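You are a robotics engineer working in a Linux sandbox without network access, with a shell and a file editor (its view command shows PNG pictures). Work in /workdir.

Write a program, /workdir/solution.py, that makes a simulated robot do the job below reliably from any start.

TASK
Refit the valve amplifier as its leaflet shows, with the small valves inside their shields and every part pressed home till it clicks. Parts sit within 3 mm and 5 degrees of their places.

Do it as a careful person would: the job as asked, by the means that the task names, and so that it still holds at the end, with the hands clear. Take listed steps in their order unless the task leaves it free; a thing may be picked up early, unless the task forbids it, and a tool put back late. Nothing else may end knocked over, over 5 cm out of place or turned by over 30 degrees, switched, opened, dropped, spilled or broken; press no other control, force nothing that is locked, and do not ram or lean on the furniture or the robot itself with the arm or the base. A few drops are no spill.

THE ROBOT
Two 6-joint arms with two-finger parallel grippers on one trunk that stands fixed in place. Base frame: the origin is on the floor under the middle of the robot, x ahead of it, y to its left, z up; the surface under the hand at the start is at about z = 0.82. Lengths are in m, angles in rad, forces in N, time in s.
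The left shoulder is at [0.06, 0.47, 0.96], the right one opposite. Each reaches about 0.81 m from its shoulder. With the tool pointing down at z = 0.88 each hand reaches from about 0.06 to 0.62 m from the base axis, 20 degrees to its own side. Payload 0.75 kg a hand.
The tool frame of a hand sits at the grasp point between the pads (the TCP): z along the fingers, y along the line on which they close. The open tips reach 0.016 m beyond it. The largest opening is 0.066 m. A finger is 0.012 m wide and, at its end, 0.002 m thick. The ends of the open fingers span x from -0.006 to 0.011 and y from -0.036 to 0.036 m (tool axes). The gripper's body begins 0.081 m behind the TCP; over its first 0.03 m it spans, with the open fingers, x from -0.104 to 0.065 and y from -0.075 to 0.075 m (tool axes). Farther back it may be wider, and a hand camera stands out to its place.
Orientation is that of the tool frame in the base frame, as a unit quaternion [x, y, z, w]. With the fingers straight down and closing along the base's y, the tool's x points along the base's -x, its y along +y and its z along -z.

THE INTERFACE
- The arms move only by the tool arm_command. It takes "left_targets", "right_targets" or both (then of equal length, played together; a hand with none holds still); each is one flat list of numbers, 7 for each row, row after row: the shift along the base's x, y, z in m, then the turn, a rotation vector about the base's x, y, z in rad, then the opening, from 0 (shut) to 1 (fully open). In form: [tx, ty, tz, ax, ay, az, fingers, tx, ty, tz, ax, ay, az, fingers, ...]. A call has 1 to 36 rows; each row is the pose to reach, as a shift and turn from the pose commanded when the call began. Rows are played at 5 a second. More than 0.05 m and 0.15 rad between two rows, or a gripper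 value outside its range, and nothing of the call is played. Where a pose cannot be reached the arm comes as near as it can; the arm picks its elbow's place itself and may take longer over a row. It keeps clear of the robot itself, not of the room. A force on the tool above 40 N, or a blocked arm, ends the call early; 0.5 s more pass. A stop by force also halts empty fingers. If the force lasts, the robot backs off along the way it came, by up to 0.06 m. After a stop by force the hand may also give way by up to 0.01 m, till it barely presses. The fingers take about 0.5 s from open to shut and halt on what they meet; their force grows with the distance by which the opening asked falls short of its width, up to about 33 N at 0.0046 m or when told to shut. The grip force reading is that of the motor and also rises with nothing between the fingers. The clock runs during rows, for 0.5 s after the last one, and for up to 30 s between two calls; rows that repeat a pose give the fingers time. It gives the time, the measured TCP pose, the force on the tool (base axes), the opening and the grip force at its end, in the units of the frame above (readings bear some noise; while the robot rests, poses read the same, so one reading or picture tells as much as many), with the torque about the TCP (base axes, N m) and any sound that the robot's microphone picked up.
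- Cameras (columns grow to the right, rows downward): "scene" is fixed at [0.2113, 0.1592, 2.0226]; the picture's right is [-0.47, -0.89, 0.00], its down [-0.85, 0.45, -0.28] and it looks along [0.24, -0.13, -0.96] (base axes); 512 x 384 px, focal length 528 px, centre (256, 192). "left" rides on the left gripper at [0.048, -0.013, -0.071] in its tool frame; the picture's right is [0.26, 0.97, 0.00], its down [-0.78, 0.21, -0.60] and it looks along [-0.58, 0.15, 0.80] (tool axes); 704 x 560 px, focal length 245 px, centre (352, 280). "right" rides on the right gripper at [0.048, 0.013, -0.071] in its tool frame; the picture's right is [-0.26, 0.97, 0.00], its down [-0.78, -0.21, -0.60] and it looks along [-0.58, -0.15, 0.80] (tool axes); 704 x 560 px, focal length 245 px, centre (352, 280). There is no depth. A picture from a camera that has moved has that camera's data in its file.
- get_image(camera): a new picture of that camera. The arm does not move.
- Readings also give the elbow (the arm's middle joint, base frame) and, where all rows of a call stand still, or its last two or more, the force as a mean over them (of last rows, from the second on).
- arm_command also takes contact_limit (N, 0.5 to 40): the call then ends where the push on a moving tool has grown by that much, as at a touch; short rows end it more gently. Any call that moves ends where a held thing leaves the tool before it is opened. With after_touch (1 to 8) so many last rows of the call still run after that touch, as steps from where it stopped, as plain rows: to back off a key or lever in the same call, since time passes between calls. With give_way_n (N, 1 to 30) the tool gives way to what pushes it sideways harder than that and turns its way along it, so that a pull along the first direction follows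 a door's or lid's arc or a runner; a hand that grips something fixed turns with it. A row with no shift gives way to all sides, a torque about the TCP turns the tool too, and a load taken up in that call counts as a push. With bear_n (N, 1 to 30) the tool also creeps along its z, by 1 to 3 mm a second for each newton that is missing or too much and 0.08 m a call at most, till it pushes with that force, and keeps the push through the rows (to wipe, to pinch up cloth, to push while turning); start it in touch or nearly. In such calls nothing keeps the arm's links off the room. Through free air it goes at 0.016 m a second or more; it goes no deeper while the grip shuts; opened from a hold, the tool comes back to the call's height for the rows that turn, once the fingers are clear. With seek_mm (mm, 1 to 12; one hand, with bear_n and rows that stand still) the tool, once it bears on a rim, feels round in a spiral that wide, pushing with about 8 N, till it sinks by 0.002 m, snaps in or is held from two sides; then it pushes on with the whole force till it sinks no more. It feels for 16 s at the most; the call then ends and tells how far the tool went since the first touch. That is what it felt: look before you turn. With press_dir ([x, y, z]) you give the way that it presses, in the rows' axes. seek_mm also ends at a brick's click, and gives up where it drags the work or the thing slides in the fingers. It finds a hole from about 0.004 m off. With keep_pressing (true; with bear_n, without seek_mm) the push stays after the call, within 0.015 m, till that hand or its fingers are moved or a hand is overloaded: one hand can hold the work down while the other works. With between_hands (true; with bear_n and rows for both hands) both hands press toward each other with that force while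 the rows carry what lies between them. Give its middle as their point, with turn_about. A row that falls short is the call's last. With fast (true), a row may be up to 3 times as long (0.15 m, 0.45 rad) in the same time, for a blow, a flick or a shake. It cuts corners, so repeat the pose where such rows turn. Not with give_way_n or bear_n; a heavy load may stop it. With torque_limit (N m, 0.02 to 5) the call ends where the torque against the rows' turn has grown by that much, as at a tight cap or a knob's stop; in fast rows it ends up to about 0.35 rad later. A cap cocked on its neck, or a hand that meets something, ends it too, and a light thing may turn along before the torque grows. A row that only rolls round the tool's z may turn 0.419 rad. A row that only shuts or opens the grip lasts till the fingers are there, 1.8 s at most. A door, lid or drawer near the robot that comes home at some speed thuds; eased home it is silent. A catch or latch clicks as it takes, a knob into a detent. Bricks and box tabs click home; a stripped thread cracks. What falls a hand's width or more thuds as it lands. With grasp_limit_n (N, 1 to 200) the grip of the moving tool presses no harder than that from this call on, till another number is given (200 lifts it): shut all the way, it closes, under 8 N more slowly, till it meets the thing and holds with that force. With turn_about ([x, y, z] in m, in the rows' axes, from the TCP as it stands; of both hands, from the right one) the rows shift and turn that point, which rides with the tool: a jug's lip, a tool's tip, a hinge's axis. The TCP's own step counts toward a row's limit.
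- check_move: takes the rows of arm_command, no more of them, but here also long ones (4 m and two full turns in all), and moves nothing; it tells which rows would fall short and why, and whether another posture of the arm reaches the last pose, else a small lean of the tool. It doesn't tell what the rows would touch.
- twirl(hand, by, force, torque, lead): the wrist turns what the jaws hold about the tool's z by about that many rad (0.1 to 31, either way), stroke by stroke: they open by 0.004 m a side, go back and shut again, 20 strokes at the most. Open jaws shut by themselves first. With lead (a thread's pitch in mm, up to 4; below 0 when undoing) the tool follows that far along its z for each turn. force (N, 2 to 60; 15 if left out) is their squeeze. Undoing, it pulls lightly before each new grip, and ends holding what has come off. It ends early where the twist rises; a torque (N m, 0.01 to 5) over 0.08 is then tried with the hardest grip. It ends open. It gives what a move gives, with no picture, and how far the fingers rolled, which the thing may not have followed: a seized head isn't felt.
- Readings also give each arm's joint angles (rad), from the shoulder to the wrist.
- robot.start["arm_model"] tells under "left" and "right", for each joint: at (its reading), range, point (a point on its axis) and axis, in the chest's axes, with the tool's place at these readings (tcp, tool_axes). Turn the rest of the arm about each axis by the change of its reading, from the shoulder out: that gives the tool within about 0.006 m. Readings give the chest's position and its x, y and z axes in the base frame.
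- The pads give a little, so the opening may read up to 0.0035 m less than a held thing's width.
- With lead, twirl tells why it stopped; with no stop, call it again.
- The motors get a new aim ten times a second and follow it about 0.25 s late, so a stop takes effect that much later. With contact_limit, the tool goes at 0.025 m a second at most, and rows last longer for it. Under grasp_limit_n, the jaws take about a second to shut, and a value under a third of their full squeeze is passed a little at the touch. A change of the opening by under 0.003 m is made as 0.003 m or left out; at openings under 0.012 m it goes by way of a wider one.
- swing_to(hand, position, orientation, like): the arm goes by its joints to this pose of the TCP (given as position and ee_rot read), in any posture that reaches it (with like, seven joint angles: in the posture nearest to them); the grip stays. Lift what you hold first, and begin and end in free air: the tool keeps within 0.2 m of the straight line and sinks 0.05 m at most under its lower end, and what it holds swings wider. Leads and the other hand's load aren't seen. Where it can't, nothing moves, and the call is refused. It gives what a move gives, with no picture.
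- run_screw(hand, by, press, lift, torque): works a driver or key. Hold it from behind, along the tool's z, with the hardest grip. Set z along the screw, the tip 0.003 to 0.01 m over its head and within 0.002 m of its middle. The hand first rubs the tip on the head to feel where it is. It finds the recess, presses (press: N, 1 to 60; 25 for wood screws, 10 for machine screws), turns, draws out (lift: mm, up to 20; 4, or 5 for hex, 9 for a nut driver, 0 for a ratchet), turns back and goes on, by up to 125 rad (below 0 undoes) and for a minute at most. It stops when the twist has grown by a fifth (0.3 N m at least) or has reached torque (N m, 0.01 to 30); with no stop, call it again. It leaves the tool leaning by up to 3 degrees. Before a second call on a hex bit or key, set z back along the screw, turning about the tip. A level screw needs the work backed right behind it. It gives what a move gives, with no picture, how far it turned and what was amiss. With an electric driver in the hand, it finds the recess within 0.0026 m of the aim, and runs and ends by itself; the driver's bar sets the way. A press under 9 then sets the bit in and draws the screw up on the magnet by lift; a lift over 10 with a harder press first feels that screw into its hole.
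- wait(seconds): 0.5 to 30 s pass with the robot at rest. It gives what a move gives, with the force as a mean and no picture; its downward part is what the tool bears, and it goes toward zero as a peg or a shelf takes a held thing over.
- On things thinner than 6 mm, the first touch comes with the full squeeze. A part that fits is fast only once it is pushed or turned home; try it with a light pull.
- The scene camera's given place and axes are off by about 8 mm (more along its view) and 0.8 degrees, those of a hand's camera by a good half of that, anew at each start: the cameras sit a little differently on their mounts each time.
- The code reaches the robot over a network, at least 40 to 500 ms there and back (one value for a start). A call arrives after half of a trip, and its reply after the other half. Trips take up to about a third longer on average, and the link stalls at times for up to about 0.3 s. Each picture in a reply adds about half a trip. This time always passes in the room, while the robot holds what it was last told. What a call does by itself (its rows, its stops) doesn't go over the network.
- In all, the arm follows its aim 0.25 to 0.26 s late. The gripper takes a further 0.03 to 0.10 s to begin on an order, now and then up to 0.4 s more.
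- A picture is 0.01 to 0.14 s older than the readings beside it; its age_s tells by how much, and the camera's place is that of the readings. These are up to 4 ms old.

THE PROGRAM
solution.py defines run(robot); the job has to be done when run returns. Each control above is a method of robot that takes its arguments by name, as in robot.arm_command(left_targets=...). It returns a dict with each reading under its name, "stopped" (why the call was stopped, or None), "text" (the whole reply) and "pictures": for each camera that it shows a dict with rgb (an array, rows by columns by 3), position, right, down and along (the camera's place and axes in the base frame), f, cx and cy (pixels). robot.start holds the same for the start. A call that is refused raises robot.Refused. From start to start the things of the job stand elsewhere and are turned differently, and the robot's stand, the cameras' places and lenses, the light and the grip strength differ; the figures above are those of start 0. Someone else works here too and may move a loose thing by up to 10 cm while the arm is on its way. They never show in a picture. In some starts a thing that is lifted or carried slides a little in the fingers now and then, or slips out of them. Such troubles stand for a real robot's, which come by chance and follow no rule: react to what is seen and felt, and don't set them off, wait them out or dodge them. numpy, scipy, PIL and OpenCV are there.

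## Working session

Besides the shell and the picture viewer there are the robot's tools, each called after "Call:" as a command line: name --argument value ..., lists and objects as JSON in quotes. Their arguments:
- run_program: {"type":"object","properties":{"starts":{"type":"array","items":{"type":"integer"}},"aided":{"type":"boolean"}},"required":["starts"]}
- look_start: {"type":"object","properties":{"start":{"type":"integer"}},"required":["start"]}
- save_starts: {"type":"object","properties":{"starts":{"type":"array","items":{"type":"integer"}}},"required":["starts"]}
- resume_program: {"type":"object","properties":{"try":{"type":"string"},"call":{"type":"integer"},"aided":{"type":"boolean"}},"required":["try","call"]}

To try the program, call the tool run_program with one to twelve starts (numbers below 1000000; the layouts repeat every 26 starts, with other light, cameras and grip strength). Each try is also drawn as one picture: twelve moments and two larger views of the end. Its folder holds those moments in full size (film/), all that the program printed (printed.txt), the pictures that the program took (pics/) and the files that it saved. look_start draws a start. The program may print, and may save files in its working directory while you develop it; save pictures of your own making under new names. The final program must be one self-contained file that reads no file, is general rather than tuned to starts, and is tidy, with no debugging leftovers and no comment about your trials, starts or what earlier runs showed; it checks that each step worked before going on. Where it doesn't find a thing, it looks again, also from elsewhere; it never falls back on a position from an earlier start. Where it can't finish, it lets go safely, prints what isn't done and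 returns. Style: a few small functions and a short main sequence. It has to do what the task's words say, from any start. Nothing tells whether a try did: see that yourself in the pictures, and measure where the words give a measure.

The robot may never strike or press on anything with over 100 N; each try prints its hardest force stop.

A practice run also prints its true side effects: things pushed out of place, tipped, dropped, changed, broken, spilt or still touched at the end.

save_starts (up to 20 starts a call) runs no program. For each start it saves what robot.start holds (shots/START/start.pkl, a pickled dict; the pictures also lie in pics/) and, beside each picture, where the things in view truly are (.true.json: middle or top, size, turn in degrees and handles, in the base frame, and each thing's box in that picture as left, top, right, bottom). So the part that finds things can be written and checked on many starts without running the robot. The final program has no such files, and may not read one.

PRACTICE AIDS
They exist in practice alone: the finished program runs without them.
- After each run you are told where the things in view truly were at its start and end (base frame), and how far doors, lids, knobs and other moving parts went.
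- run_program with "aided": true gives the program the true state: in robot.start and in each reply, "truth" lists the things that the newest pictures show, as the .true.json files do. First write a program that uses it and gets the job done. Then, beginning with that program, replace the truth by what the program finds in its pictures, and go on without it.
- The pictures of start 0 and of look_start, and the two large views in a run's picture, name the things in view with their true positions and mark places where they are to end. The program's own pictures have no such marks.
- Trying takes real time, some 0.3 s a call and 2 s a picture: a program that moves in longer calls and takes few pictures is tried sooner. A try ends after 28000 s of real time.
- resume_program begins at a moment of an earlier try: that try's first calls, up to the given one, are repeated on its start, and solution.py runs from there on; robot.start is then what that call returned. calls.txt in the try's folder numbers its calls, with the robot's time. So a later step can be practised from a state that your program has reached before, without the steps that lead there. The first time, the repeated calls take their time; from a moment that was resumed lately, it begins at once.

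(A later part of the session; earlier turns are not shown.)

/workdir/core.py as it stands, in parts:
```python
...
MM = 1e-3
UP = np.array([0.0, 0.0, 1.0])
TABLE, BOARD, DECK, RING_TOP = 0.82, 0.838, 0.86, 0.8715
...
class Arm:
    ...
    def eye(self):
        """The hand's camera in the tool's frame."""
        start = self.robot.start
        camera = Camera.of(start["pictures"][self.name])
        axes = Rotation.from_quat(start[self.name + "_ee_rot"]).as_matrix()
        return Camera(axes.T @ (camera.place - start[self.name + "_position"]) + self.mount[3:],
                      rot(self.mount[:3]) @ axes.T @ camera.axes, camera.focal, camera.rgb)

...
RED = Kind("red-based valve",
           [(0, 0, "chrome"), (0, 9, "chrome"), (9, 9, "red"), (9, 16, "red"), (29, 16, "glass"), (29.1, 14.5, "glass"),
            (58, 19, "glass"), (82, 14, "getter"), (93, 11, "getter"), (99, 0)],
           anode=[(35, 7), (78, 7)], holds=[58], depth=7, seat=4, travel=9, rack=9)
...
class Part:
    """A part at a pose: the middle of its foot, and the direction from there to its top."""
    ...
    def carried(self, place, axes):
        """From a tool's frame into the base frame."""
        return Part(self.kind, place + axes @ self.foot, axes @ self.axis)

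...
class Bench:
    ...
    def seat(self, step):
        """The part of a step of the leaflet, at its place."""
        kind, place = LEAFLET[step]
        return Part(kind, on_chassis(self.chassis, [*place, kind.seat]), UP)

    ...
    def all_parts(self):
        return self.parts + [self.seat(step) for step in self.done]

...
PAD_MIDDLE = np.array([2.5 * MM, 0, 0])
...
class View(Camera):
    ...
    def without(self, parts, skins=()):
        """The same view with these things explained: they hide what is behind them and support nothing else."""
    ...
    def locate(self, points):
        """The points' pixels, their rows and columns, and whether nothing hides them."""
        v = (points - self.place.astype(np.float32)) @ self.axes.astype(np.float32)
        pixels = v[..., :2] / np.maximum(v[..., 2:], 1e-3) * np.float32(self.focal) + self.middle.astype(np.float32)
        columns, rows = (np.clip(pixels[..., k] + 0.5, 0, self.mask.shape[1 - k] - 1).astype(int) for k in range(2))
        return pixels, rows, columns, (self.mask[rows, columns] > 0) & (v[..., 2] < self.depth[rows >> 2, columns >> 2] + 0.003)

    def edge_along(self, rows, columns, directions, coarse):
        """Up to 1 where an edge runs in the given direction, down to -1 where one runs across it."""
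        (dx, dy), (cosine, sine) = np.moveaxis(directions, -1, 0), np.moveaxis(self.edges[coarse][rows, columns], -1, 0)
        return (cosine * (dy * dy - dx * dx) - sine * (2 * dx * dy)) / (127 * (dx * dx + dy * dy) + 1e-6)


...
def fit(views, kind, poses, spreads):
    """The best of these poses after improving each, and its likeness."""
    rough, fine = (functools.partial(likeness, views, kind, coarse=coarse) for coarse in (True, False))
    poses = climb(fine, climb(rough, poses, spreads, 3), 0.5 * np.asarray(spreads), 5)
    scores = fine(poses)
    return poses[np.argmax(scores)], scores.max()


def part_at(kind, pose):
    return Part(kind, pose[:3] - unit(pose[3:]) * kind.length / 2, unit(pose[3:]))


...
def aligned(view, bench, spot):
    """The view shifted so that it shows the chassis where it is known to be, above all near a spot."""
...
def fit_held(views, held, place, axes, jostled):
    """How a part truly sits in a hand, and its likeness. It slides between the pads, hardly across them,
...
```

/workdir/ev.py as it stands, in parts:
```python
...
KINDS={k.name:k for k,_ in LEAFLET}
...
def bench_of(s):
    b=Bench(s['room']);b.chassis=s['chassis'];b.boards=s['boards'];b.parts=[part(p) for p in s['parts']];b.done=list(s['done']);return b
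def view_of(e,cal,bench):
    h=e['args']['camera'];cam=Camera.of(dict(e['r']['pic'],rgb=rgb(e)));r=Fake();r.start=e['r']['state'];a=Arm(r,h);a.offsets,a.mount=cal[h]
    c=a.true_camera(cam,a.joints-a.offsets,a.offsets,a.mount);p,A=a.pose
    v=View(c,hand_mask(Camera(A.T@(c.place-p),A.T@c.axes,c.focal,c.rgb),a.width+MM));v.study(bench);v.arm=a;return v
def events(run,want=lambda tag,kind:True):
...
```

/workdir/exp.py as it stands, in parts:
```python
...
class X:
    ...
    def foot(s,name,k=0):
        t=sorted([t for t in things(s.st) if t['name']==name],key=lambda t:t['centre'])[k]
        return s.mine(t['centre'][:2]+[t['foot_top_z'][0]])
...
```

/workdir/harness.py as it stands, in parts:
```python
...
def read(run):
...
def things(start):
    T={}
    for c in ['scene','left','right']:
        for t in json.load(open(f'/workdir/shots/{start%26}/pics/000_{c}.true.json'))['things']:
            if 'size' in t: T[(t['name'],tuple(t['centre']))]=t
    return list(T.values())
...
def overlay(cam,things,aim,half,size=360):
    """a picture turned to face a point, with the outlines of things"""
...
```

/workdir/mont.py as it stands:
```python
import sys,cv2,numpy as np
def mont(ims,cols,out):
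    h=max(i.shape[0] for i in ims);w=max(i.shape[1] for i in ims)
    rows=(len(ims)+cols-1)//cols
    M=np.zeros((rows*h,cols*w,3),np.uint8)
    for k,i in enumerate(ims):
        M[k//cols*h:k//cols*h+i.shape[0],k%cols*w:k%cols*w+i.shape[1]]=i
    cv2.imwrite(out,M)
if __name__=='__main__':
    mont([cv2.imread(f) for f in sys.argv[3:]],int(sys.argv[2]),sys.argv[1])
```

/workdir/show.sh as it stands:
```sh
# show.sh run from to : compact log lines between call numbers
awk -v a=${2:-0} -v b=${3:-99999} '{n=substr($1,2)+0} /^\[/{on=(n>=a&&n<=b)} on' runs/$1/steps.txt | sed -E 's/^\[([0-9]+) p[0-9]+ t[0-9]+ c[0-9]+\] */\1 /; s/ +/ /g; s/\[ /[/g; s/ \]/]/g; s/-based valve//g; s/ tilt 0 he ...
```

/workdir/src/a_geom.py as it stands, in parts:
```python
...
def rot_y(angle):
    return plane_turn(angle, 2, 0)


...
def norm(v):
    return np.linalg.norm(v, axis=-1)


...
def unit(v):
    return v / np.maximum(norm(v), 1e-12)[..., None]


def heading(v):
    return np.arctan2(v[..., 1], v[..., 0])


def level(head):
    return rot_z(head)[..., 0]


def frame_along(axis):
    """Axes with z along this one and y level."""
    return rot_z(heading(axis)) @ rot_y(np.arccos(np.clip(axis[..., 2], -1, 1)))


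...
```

```bash
cd /workdir && cat ev.py; python mont.py v/m1.jpg 1 runs/020_start29/ov_083_look.jpg runs/020_start29/ov_106_look.jpg runs/020_start29/ov_121_held.jpg; for d in runs/020_*; do bash show.sh $(basename $d) 0 9999 200 | awk '/STEP 1 /,/STEP 2 /' | grep -E "look|held|bear|plan"; echo; done
```

```text
"""events of a dev run, with their views rebuilt"""
from harness import *
import core
from core import *
KINDS={k.name:k for k,_ in LEAFLET}
def part(d): return d and Part(KINDS[d[0]],d[1],d[2])
def bench_of(s):
    b=Bench(s['room']);b.chassis=s['chassis'];b.boards=s['boards'];b.parts=[part(p) for p in s['parts']];b.done=list(s['done']);return b
def view_of(e,cal,bench):
    h=e['args']['camera'];cam=Camera.of(dict(e['r']['pic'],rgb=rgb(e)));r=Fake();r.start=e['r']['state'];a=Arm(r,h);a.offsets,a.mount=cal[h]
    c=a.true_camera(cam,a.joints-a.offsets,a.offsets,a.mount);p,A=a.pose
    v=View(c,hand_mask(Camera(A.T@(c.place-p),A.T@c.axes,c.focal,c.rgb),a.width+MM));v.study(bench);v.arm=a;return v
def events(run,want=lambda tag,kind:True):
    L=read(run);st=int(run.split('start')[1].split('_')[0]);cal=[e for e in L if e['kind']=='cal'][-1]['cal'];pics=[];truth=None;last=None;mark=0
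    for e in L:
        if e.get('r',{}).get('truth'): truth=e['r']['truth']
        if e['kind']=='get_image': pics.append(e)
        if e['kind']=='state':
            if e['tag']=='look':
                b=bench_of(e);old=bench_of(last).parts
                new=[p for p in b.parts if not any(norm(p.pose-o.pose)<1e-9 for o in old)]
                p=new[-1] if len(new)==1 else b.parts[-1]
                if 'part' in e: p=part(e['part'])
                if want('look',p.kind):
                    n=e.get('count') or (7 if len(pics)-mark>=7 and all(x['n']>e['n']-16 for x in pics[-7:]) else 3)
                    others=[o for o in b.all_parts() if norm(o.pose-p.pose)>1e-9]
                    yield dict(tag='look',n=e['n'],part=p,bench=b,others=others,views=[view_of(x,cal,b).without(others) for x in pics[-n:]],true=true_of(truth,p,b,st))
            last=e;mark=len(pics)
        if e['kind']=='hover':
            h=part(e['held']);b=bench_of(last);b.chassis=e['chassis'];p=h.carried(*e['pose'])
            same=[o for o in b.parts if o.kind is h.kind];b.parts=[o for o in b.parts if o.kind is not h.kind]
            if want('held',h.kind):
                V=[view_of(x,cal,b) for x in pics[-e.get('count',2):]];a=V[0].arm;place,axes=e['pose']
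                hand=[placed(q,place,axes) for q in fingers(a.width+MM)]+[placed(MM*box_skin(*box)*[1,a.side,1],place,axes) for box in HAND_BOXES]
                V=[v if v.arm.name==a.name else v.without([],hand) for v in V]
                yield dict(tag='held',n=e['n'],part=p,held=h,pose=e['pose'],bench=b,raw=V,views=[v.without(b.all_parts()) for v in V],true=true_of(truth,p,b,st))
            mark=len(pics)
def true_of(truth,p,b,st):
    T=[dict(t,mid=to_mine(t['centre'],b.room,cy(st))) for t in truth or [] if t['name']==p.kind.name and 'centre' in t]
    return min(T,key=lambda t:norm(t['mid']-p.middle)) if T else None
83 look red [-8.4 347.5 58.5] 0.27 3 way inf err [-1.6 1.4 0.5] tt 0
83 plan 4.0 left hf [39.8 0. 51.4] ang -40.0 to red [45.6 24.7 93.5]
97 held [-0.1 -0.9 0.2] [-0.9 -0.4 -1.] [3.1 -2.1 -2.9] turn 0.7 s 0.11 tilt 0.4 err [-0.5 0.3 -1.4] tt 0 ch [0.7 1.3 -0.2] 0.13 
105 bear 14 sunk [-1.3 2.1 2.3 3.8 6.6] [-2.1, 0.5, 12.8] settle 2x [-0.3 0.2 -1.5] 0.2d
107 bear 31 sunk [6.6 7.4 11.2] [-4.5, 1.8, 18.7] heard: snap 

83 look red [-22.2 352.7 58.5] 0.24 3 way inf err [-0.8 -0.3 0.5] tt 0
83 plan 8.8 left hf [-34.8 0. 51.4] ang 40.0 to red [-190. -66.3 19.] tilt 90 head 135
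96 held [0.6 -0.5 1.2] turn 0.1 s 0.21 tilt 90.1 err [-0.4 0.7 -1.3] tt 91 
106 look red [-191.9 -62.6 19.] tilt 90 head 135 0.30 3 way 1.17 err [-1. 1.7 1.] tt 98
106 plan 4.2 right hf [46.9 0. 44.3] ang -50.0 to red [45.3 25.4 93.5]
121 held [-1. 0.4 -1.] [-0.6 -0.2 -0.1] [-0.9 0.6 -1.1] turn 0.3 s 0.11 tilt 0.3 err [-2.6 1.2 -1.1] tt 8 ch [1.4 -0.2 -0.3] 0.14 
133 bear 14 sunk [1.4 1.7 2.1 2.3 2.2] [-3.7, -3.0, 15.4] settle 6x [1.5 0.3 1.8] 0.3d
141 held [-1.7 0.1 -0.9] [-0.6 -0.4 -0.1] [-1.1 -0.2 -0.2] turn 0.9 s 0.13 tilt 1.1 err [-3. -0.2 -0.4] tt 8 ch [1.3 0.6 -0.1] 0.12 
150 bear 14 sunk [0.6 1.8 2.1 2.2 2.3] [-0.7, -1.0, 15.8] settle 3x [-0.4 0.1 1.3] 0.4d
158 held [-1.6 0.1 -0.9] [-1.5 -0.7 -0.3] [-0.6 -0.4 0.2] turn 0.2 s 0.14 tilt 0.5 err [-3.1 -0.4 -0.8] tt 8 ch [1.8 0.3 0.2] 0.15 
165 bear 14 sunk [0.5 1.4 1.6 1.6 1.7] [-2.5, -1.6, 15.0] settle 1x [0.2 0.2 0.7] 0.3d
173 held [-1.5 -0.1 -1.] [-0.5 1. -1.4] [-0. -0.5 0.1] turn 0.8 s 0.12 tilt 1.1 err [-3.5 -0.6 -0.3] tt 8 ch [1.2 -0.9 -0.1] 0.11 
185 bear 14 sunk [-0.8 2. 3.3 5. 6.] [3.4, 1.9, 15.1] settle 6x [0.3 0.9 1.4] 0.2d
190 bear 31 sunk [6. 6.4 8.7 8.9 8.9 9.] [-12.6, -6.8, 32.4] 
210 bear 33 sunk [0.5 7.1 11. 10.9 11. 11.2 11.2 11.2 11.3 11.4] [-8.9, -6.0, 35.4] settle 1x [0. 0.3 0.2] 0.2d
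219 bear 33 sunk [-0.1 3.6 13.3] [-6.7, -4.6, 3.1] settle 1x [0.3 0.5 -0.1] 0.5d

83 look red [-9.6 354.8 58.5] 0.28 3 way inf err [-1.4 0.8 0.5] tt 0
83 plan 4.5 left hf [46.9 0. 44.3] ang -50.0 to red [45.2 25.5 93.5]
97 held [-0.4 -0.3 -0.3] [-1.7 -0.2 -0.9] [-0.6 0.1 0.6] turn 0.3 s 0.15 tilt 0.5 err [-1.9 0.8 -0.1] tt 0 ch [1.7 0.8 0.2] 0.13 
104 bear 14 sunk [0.8 1.3 2.1 4.2 4.7] [-0.3, -0.1, 17.0] settle 1x [-0.5 0.2 0.6] 0.5d
106 bear 31 sunk [4.7 4.9 9.7] [-5.4, 4.4, 18.4] heard: snap 

84 look red [-12.9 345.7 58.5] 0.26 3 way inf err [0.3 -1.2 0.5] tt 0
84 plan 4.4 left hf [46.9 0. 44.3] ang -50.0 to red [45.1 25.7 93.5]
100 held [-0.3 -0.2 -0.2] [-1.3 0.2 -0.4] [-1.4 1.1 0.8] turn 0.6 s 0.12 tilt 0.3 err [-1.5 0.9 0.1] tt 0 ch [1.2 0.1 0.6] 0.15 
110 bear 14 sunk [0.9 2.7 3.1 4.9 5.6] [-5.8, 5.1, 14.5] settle 4x [0.1 -0.4 0.3] 0.3d
113 bear 31 sunk [5.6 6. 6.3 10.] [-6.8, 5.0, 23.2] heard: snap 

83 look red [-4. 338.3 58.5] 0.23 3 way inf err [0.7 -0.7 0.5] tt 0
83 plan 4.4 left hf [46.9 0. 44.3] ang -50.0 to red [45.1 25.7 93.5]
96 held [-0.6 0.6 -0.7] [-1.9 0. -0.8] [-1.7 1. -0.1] turn 0.1 s 0.14 tilt 0.1 err [-1.8 0.8 0.5] tt 1 ch [1. -0.6 0.1] 0.10 
108 bear 14 sunk [0.3 0.8 1.7 2.9 4.7] [-4.2, 2.7, 13.8] settle 6x [0.2 -0.1 0.2] 0.4d
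110 bear 31 sunk [4.7 4.9 9.5] [-4.4, 4.5, 18.9] heard: snap 

83 look red [-18.1 358.7 58.5] 0.27 3 way inf err [-0.2 -0.3 0.5] tt 0
83 plan 6.1 left hf [52.7 0. 36.] ang -60.0 to red [45.3 25.3 93.5]
95 held [-0. -0.4 0.2] [-0.6 0. -0.1] [-1.1 0.5 1.3] turn 0.5 s 0.19 tilt 0.3 err [-2.2 0.7 -0.2] tt 0 ch [-0.1 0.7 -0.2] 0.17 
101 bear 14 sunk [0.7 1.9 3.3 4.6 5.6] [-2.8, 2.6, 16.4] settle 0x [-0.3 -0.4 -0.4] 0.1d
103 bear 31 sunk [5.6 5.8 10.2] [-2.7, 3.6, 20.6] heard: snap 
```

View /workdir/v/m1.jpg

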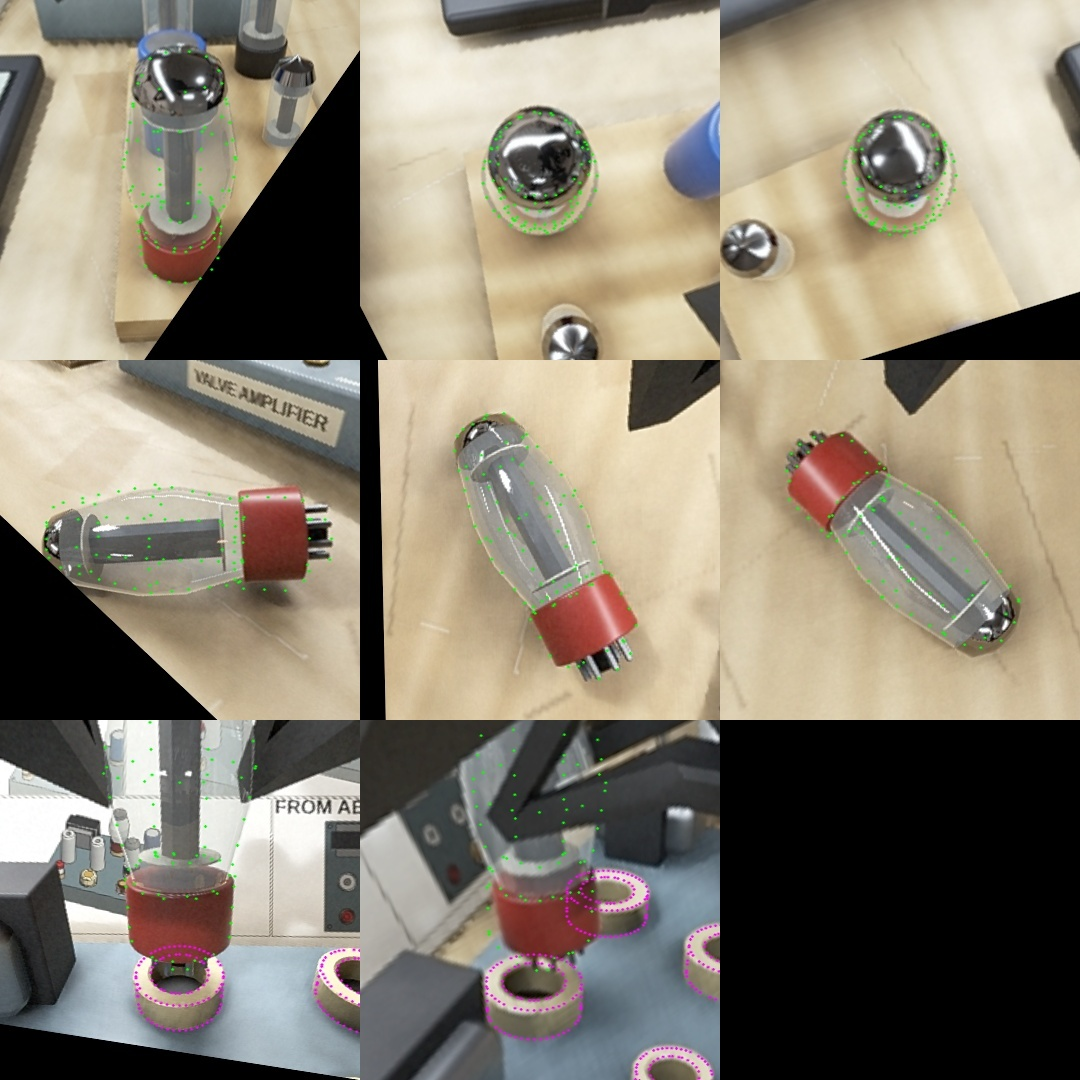

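```bash
cd /workdir && cp -r src v/src_020 && cat > theld.py <<'E'
"""held fits from a perturbed start, against the truth"""
import sys
from ev import *
import ev
kinds=sys.argv[1].split(',');runs=sys.argv[2:]
rows={}
for run in runs:
    for e in events(run,lambda tag,k:tag=='held' and any(s in k.name for s in kinds)):
        t=e['true'];h=e['held'];place,axes=e['pose'];b=e['bench']
        if not t: continue
        V=e['raw']
        if e['part'].foot[2]>DECK+.01:
            for v in V: v.place=aligned(v.without(b.parts+[e['part']]),b,e['part'].foot).place
        V=[v.without(b.all_parts()) for v in V];out=[]
        pads=PAD_MIDDLE+h.kind.depth*UP
        for a in (0,.14,-.14):
            R=rot_y(a);h2=Part(h.kind,pads+R@(h.foot-pads),R@h.axis)
            f,s=fit_held(V,h2,place,axes,False);m=f.carried(place,axes)
            ang=np.degrees(np.arcsin(np.cross(h.axis,f.axis)[1]));out.append((ang,norm(m.middle-t['mid'])*1000,s))
        out=np.array(out);rows.setdefault(h.kind.name,[]).append(out)
        if len(kinds)<3: print(run[4:],e['n'],h.kind.name[:5],'tt',t['tilt'],'ang',out[:,0].round(1),'err',out[:,1].round(1),'s',out[:,2])
for k,r in rows.items():
    r=np.array(r);print(k[:12],len(r),'|ang|',abs(r[:,:,0]).mean(0),'max',abs(r[:,:,0]).max(0),'err',r[:,:,1].mean(0),r[:,0,1].max().round(1),'s',r[:,0,2].mean().round(2))
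E
time python theld.py red-b 020_start28 020_start29 020_start30 020_start33 020_start34 020_start35
python - <<'E'
from harness import *
for s in range(26):
    print(s,[(t['name'][:5],t.get('tilt')) for t in things(s) if t['name'][:5] in('red-b','black','blue ') and t.get('tilt',0)>3],end='; ')
E
```

```text
start28 97 red-b tt 0 ang [-0.   8.2 -7.6] err [1.5 3.4 2.8] s [0.14 0.1  0.08]
start29 96 red-b tt 91 ang [ 0.1  7.5 -7.9] err [1.3 8.  1. ] s [0.22 0.2  0.17]
start29 121 red-b tt 8 ang [ 0.1  7.7 -7.7] err [2.9 2.2 2.3] s [0.12 0.09 0.06]
start29 141 red-b tt 8 ang [ 0.2  8.5 -8.5] err [3.2 2.9 2.7] s [0.14 0.12 0.12]
start29 158 red-b tt 8 ang [ 0.1  7.9 -7.8] err [3.1 2.6 2.9] s [0.14 0.1  0.1 ]
start29 173 red-b tt 8 ang [-0.2  8.2 -8.1] err [3.6 4.  4. ] s [0.13 0.1  0.1 ]
start30 97 red-b tt 0 ang [ 0.2  6.9 -7.8] err [2.  2.5 2.4] s [0.15 0.08 0.12]
start33 100 red-b tt 0 ang [-0.6  6.5 -7.7] err [2.1 0.9 3.7] s [0.16 0.06 0.11]
start34 96 red-b tt 1 ang [-0.   7.5 -7.9] err [2.1 1.2 3.6] s [0.15 0.08 0.14]
start35 95 red-b tt 0 ang [-0.   7.7 -7.6] err [2.5 2.5 3.4] s [0.21 0.11 0.13]
red-based va 10 |ang| [0.14 7.65 7.86] max [0.56 8.51 8.48] err [2.44 3.03 2.88] 3.6 s 0.16
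0 []; 1 []; 2 []; 3 []; 4 []; 5 []; 6 [('black', 92)]; 7 []; 8 []; 9 []; 10 []; 11 []; 12 []; 13 []; 14 [('black', 92)]; 15 []; 16 []; 17 []; 18 []; 19 [('black', 92)]; 20 []; 21 []; 22 []; 23 []; 24 []; 25 []; 
real	0m10.027s
user	0m9.731s
sys	0m0.196s
```

```bash
cd /workdir && cat > tred.py <<'E'
from ev import *
ims=[]
for e in events('020_start29',lambda tag,k:tag=='look' and k is RED):
    p=e['part'];V=e['views']
    if abs(p.axis[2])<.5:
        for z in (0,-.07,-.14,-.2,.07):
            pose=p.pose.copy();pose[5]=z
            f,s=fit(V,RED,pose[None],[.002,.002,.002,.03,.03,0]);print(z,s,(f[:3]-e['true']['mid'])*1000)
        pose=p.pose.copy();pose[5]=-.14;p=part_at(RED,fit(V,RED,pose[None],[.002,.002,.002,.03,.03,0])[0]);print(e['true'])
        ims+=[overlay(v,[p],p.middle,.058,520) for v in V]
cv2.imwrite('v/m1.jpg',np.hstack(ims))
E
python tred.py
```

```text
0 0.3025424006355227 [-1.    1.63 -1.37]
-0.07 0.36508067830789526 [-1.22  1.53  0.16]
-0.14 0.3697314200138263 [-0.42  1.51  0.42]
-0.2 0.33868102580494686 [ 0.27  1.6  -1.03]
0.07 0.29964162427734053 [-1.79  2.12 -3.61]
{'name': 'red-based valve', 'centre': [0.389, -0.169, 0.838], 'size': [0.038, 0.038, 0.099], 'yaw': -100.0, 'tilt': 98, 'foot_top_z': [0.809, 0.867], 'mid': array([ 0.39, -0.17,  0.84])}
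```

View /workdir/v/m1.jpg

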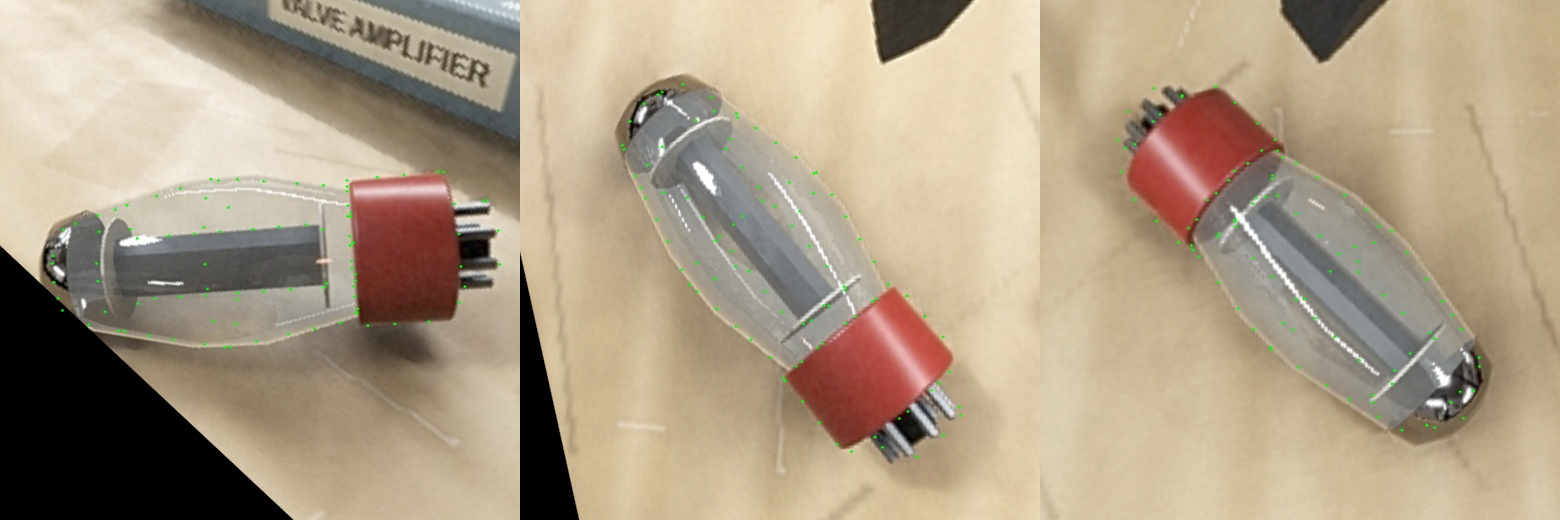

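```bash
cd /workdir && cat > tedge.py <<'E'
from ev import *
import collections
acc=collections.defaultdict(list)
for run in sorted(os.listdir('runs')):
    if not run.startswith('020'): continue
    for e in events(run):
        p=e['part'];k=p.kind;F=frame_along(p.axis)
        heights=np.arange(0,k.length,.0002);opaque=np.max([np.interp(heights,(a[0],b[0]),(a[1],b[1]),0,0) for a,b,m in k.pieces if m!='glass'],0)
        for v in e['views']:
            pose,_=fit([v],k,p.pose[None],[.0007,.0007,.0007,0,0,0]);q=part_at(k,pose);eye=(v.place-q.foot)@F
            def resp(P,D):
                ray=P[:,None]+unit(eye-P[:,None])*MM*np.array([1.5,3,5,8,12,17,24,33,45,60])[:,None]
                hid=np.any(norm(ray[...,:2])<np.interp(ray[...,2],heights,opaque,0,0)-.0003,1)
                px,r,c,seen=v.locate((q.foot+P@F.T).astype(np.float32));px2=v.locate((q.foot+(P+MM*D)@F.T).astype(np.float32))[0]
                return v.edge_along(r,c,px2-px,False)[seen&~hid]
            out=level(np.linspace(0,6.28,48))
            for i,(a,b,m) in enumerate(k.pieces):
                if a[1]>0: acc[k.name,i,'rim',e['tag']]+=list(resp(a[1]*out+a[0]*UP,np.cross(UP,out)))
                dh,dr=unit(b-a)
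                if dh>.05 and norm(b-a)>.002:
                    h,r=np.tile(np.linspace(a,b,12)[1:-1].T,2);c=(r+dr*(eye[2]-h)/dh)/norm(eye[:2]);ok=abs(c)<1
                    o=level(heading(eye)+np.arccos(c.clip(-1,1))*np.repeat([1,-1],10))
                    if ok.any(): acc[k.name,i,'side',e['tag']]+=list(resp((r[:,None]*o+h[:,None]*UP)[ok],(dr*o+dh*UP)[ok]))
for name,k in KINDS.items():
    print(name)
    print('  '+'; '.join(f"({a[0]*1000:.0f},{a[1]*1000:.0f},{m}) "+' '.join(f"{w[0]} {np.mean(acc[name,i,w,'look']):.2f}/{np.mean(acc[name,i,w,'held'] or [0]):.2f}".replace('0.','.') for w in('rim','side') if acc[name,i,w,'look']) for i,(a,b,m) in enumerate(k.pieces)))
E
time python tedge.py
```

```text
red-based valve
  (0,0,chrome) ; (0,9,chrome) r .04/.02 s .12/-.02; (9,9,red) ; (9,16,red) r .27/.24 s .30/.27; (29,16,glass) r .18/.10; (29,14,glass) r .20/.11 s .22/.19; (58,19,glass) r .13/-.01 s .29/.14; (82,14,getter) r .21/.06 s .24/.20; (93,11,getter) r .17/.13 s .19/.21; (35,7,anode) r .16/.10 s .13/.09
blue capacitor
  (0,0,chrome) ; (0,9,chrome) r .03/-.01 s .19/.04; (9,9,blue) r .07/.09; (9,15,blue) r .41/.36 s .50/.44; (64,15,blue) r .39/.41 s .34/.41; (65,12,lid) r .48/.43
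black-based valve
  (0,0,chrome) ; (0,9,chrome) r .05/.02 s .11/.07; (9,9,black) r .01/.00; (9,16,black) r .39/.24 s .41/.40; (30,16,glass) r .21/.15; (30,14,glass) r .17/.12 s .26/.22; (73,14,getter) r .27/.11 s .19/.17; (82,10,getter) r .13/.08 s .15/.19; (36,8,anode) r .16/.12 s .04/.14
small valve
  (0,0,chrome) ; (0,6,chrome) r .01/.06 s .14/.16; (6,6,glass) r .07/.02; (6,10,glass) r .16/.10 s .30/.31; (44,10,getter) r .33/.07 s .25/.07; (50,7,getter) r .06/.06 s .19/.13; (14,5,anode) r .13/.19 s .09/.20
valve shield
  (0,0,hollow) ; (0,14,steel) r .25/.33 s .37/.34; (61,14,steel) r .18/.13 s .25/.14; (64,10,steel) r .14/.18; (64,5,hollow) r .35/.33
red pilot jewel
  (0,0,chrome) ; (0,3,chrome) r .05/.06 s .21/.22; (7,3,chrome) r -.03/-.03; (7,10,chrome) r .12/.13 s .30/.25; (20,9,ruby) r .30/.22 s .31/.35; (26,9,ruby) r .24/.33 s .39/.40; (30,5,ruby) r .14/.11 s .30/.24
cream knob
  (0,0,black) ; (0,3,cream) ; (0,16,cream) r .28/.33 s .26/.45; (16,15,cream) r .22/.26 s .21/.23; (18,12,cream) r .09/.24; (18,9,brass) r .39/.34
brown knob
  (0,0,black) ; (0,3,brown) r .28/.00; (0,12,brown) r .33/.39 s .32/.35; (16,11,brown) r .25/.17 s .30/.13; (18,10,brown) r .26/.34; (18,7,brass) r .41/.33
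real	1m22.044s
user	1m18.680s
sys	0m2.905s
```

```bash
cd /workdir && for d in runs/01[5-9]_* runs/020_*; do [ -f $d/steps.txt ] && bash show.sh $(basename $d) 0 9999 200 | grep -E "^[0-9]+ look .*tilt" | sed -E 's/^[0-9]+ look ([a-z ]+) \[.*\] tilt ([0-9]+) head.* tt ([0-9]+)/\1 fit \2 true \3/' | grep true; done | sort | uniq -c | awk '{printf "%s; ", $0}' | sed -E 's/ +/ /g'; echo; for d in runs/019_* runs/020_*; do bash show.sh $(basename $d) 0 9999 200 | awk -v r=$(basename $d) '/STEP/{k=$4} /held .* ch/{h=$0} /bear (14|10)/{b=$0} /no entry/{print r,k; print "   " h; print "   " b}' | sed -E 's/ ch .*//; s/held \[[^]]*\] \[[^]]*\]//' | tr -d '\n' | sed 's/0[12][09]_start/\n&/g'; done
```

```text
 3 black fit 90 true 91; 4 black fit 90 true 92; 8 brown knob fit 180 true 180; 3 brown knob fit 90 true 87; 5 brown knob fit 90 true 89; 4 brown knob fit 90 true 90; 1 cap fit 1 true 0; 1 cap fit 88 true 90; 1 cap fit 89 true 90; 18 cap fit 90 true 90; 3 cream knob fit 180 true 180; 1 cream knob fit 90 true 87; 4 cream knob fit 90 true 89; 2 cream knob fit 90 true 90; 1 jewel fit 120 true 90; 1 jewel fit 3 true 0; 22 jewel fit 90 true 90; 2 red fit 90 true 98; 1 shield fit 180 true 0; 3 shield fit 89 true 90; 5 shield fit 90 true 89; 29 shield fit 90 true 90; 17 small valve fit 90 true 90; 

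019_start39 red   121  [0.5 0.6 -0.4] turn 0.2 s 0.11 tilt 0.4 err [-2. 1.6 -0.2] tt 8   132 bear 14 sunk [0.9 1.1 1.2 1.6 1.8] [3.4, 2.8, 15.9] settle 5x [0. -0.5 -1.3] 0.1d
019_start39 cream   759  [-1. -0.3 0.8] turn 0.6 s 0.17 tilt 0.6 err [-3. 0.2 -0.6] tt 2   765 bear 10 sunk [-0.9 1.3 1.8 2.7] [0.1, 0.1, 10.7] settle 1x [0.3 0.2 0.2] 0.2d
019_start39 brown   805  [0.3 0.3 0.7] turn 0.4 s 0.30 tilt 0.2 err [-1.5 1.5 1.6] tt 0   816 bear 10 sunk [-1.4 -1.4 -1.3 -1.2] [-2.5, -1.8, 13.9] settle 6x [-0.8 0.6 0.6] 0.7d
019_start51 cap   151  [-3.5 0.6 -2.5] turn 0.6 s 0.24 tilt 0.7 err [-2.2 2.9 -1.3] tt 3   158 bear 14 sunk [0.8 1.7 1.9 2. 2.2] [-2.8, -0.6, 16.5] settle 1x [-0.1 0.7 0.8] 0.1d
019_start51 cream   451  [-0.8 0.2 1.1] turn 0.4 s 0.17 tilt 0.2 err [-3.5 0.6 1.2] tt 0   457 bear 10 sunk [-0.3 -0.2 -0.1 1.] [0.6, 1.5, 14.0] settle 1x [0.3 0.1 -1.6] 0.5d
019_start51 cream   465  [0.2 0.1 0.1] turn 0.4 s 0.20 tilt 0.7 err [-3.7 0.2 1.2] tt 3   474 bear 10 sunk [-0.3 -0.2 0.8 0.9] [-4.6, -4.9, 12.7] settle 4x [-0.1 -0.6 0.1] 0.1d
020_start29 red   121  [-0.9 0.6 -1.1] turn 0.3 s 0.11 tilt 0.3 err [-2.6 1.2 -1.1] tt 8   133 bear 14 sunk [1.4 1.7 2.1 2.3 2.2] [-3.7, -3.0, 15.4] settle 6x [1.5 0.3 1.8] 0.3d
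020_start29 red   141  [-1.1 -0.2 -0.2] turn 0.9 s 0.13 tilt 1.1 err [-3. -0.2 -0.4] tt 8   150 bear 14 sunk [0.6 1.8 2.1 2.2 2.3] [-0.7, -1.0, 15.8] settle 3x [-0.4 0.1 1.3] 0.4d
020_start29 red   158  [-0.6 -0.4 0.2] turn 0.2 s 0.14 tilt 0.5 err [-3.1 -0.4 -0.8] tt 8   165 bear 14 sunk [0.5 1.4 1.6 1.6 1.7] [-2.5, -1.6, 15.0] settle 1x [0.2 0.2 0.7] 0.3d
020_start29 cap   324  [-0.6 4.5 -5.3] turn 0.7 s 0.27 tilt 0.6 err [-1.7 1.8 -1.3] tt 4   331 bear 14 sunk [-1. 1.7 2.7 3.1 3.6] [-4.9, -2.7, 15.3] settle 1x [0.3 0.1 -0.] 0.3d
020_start29 brown   663  [-1.3 0.2 1.7] turn 0.4 s 0.26 tilt 0.5 err [-2.2 0.5 1.2] tt 0   668 bear 10 sunk [-1.2 -0.5 -0.5 -0.4] [-6.5, -4.8, 11.6] settle 0x [0.2 -0. 1.1] 0.3d
020_start33 cream   523  [2.7 0.3 0.2] turn 0.2 s 0.16 tilt 0.2 err [1.2 1.9 -0.6] tt 0   533 bear 10 sunk [0.2 0.4 0.4 0.6] [-3.8, -6.2, 11.9] settle 5x [-0.3 -0.4 -0.4] 0.6d
020_start35 brown   481  [-0.3 0.7 0.1] turn 1.0 s 0.29 tilt 0.9 err [-1.5 2.7 -0.7] tt 0   489 bear 10 sunk [0.3 1.5 1.5 1.6] [-5.1, -5.2, 10.9] settle 3x [0.4 0.1 0.5] 0.4d
```

```bash
cd /workdir && python - <<'E'
from harness import *
L=read('020_start29');last=None
for e in L:
    if 165<e['n']<245 or e['n']>730:
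        for t in (e.get('r',{}).get('truth') or []):
            if t['name'].startswith('red-b'):
                s=(t['centre'],t['tilt'],t['yaw'])
                if s!=last: print(e['n'],e['kind'],s)
                last=s
        h=[l for l in e.get('r',{}).get('text','').splitlines() if l.startswith('heard')]
        if h: print(e['n'],h)
from ev import *
cal=[e for e in L if e['kind']=='cal'][-1];b=bench_of([e for e in L if e['kind']=='state' and e['n']<230][-1]);s=b.seat(0)
ims=[overlay(view_of(e,cal['cal'],b),[s],s.foot+.03*UP,.05,300) for e in L if e['kind']=='get_image' and 190<e['n']<240]
from mont import mont
mont(ims,4,'v/m1.jpg')
E
grep -l "jewel.*tilt 120" runs/*/steps.txt
```

```text
166 arm_command ([0.627, -0.08, 0.922], 7, 72.0)
167 arm_command ([0.627, -0.081, 0.926], 7, 72.0)
168 arm_command ([0.629, -0.081, 0.932], 8, 72.0)
174 arm_command ([0.63, -0.078, 0.925], 6, 72.0)
175 arm_command ([0.628, -0.078, 0.923], 7, 72.0)
176 arm_command ([0.63, -0.078, 0.925], 7, 72.0)
177 arm_command ([0.629, -0.076, 0.926], 6, 72.0)
178 arm_command ([0.629, -0.078, 0.926], 7, 72.0)
179 arm_command ([0.629, -0.077, 0.928], 6, 72.0)
180 arm_command ([0.63, -0.077, 0.928], 6, 72.0)
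181 arm_command ([0.629, -0.077, 0.924], 6, 72.0)
182 arm_command ([0.629, -0.078, 0.921], 7, 72.0)
183 arm_command ([0.629, -0.077, 0.92], 6, 72.0)
184 arm_command ([0.63, -0.076, 0.918], 6, 72.0)
186 arm_command ([0.63, -0.076, 0.917], 7, 72.0)
187 arm_command ([0.63, -0.075, 0.915], 7, 72.0)
189 arm_command ([0.63, -0.076, 0.915], 7, 72.0)
203 arm_command ([0.631, -0.076, 0.915], 8, 72.0)
204 arm_command ([0.632, -0.075, 0.915], 8, 72.0)
205 arm_command ([0.632, -0.076, 0.915], 8, 72.0)
208 arm_command ([0.631, -0.076, 0.915], 7, 72.0)
209 arm_command ([0.631, -0.076, 0.915], 8, 72.0)
210 arm_command ([0.631, -0.076, 0.915], 7, 72.0)
211 arm_command ([0.632, -0.076, 0.915], 8, 72.0)
731 get_image ([0.63, -0.077, 0.915], 5, 72.0)
runs/018_start5/steps.txt
```

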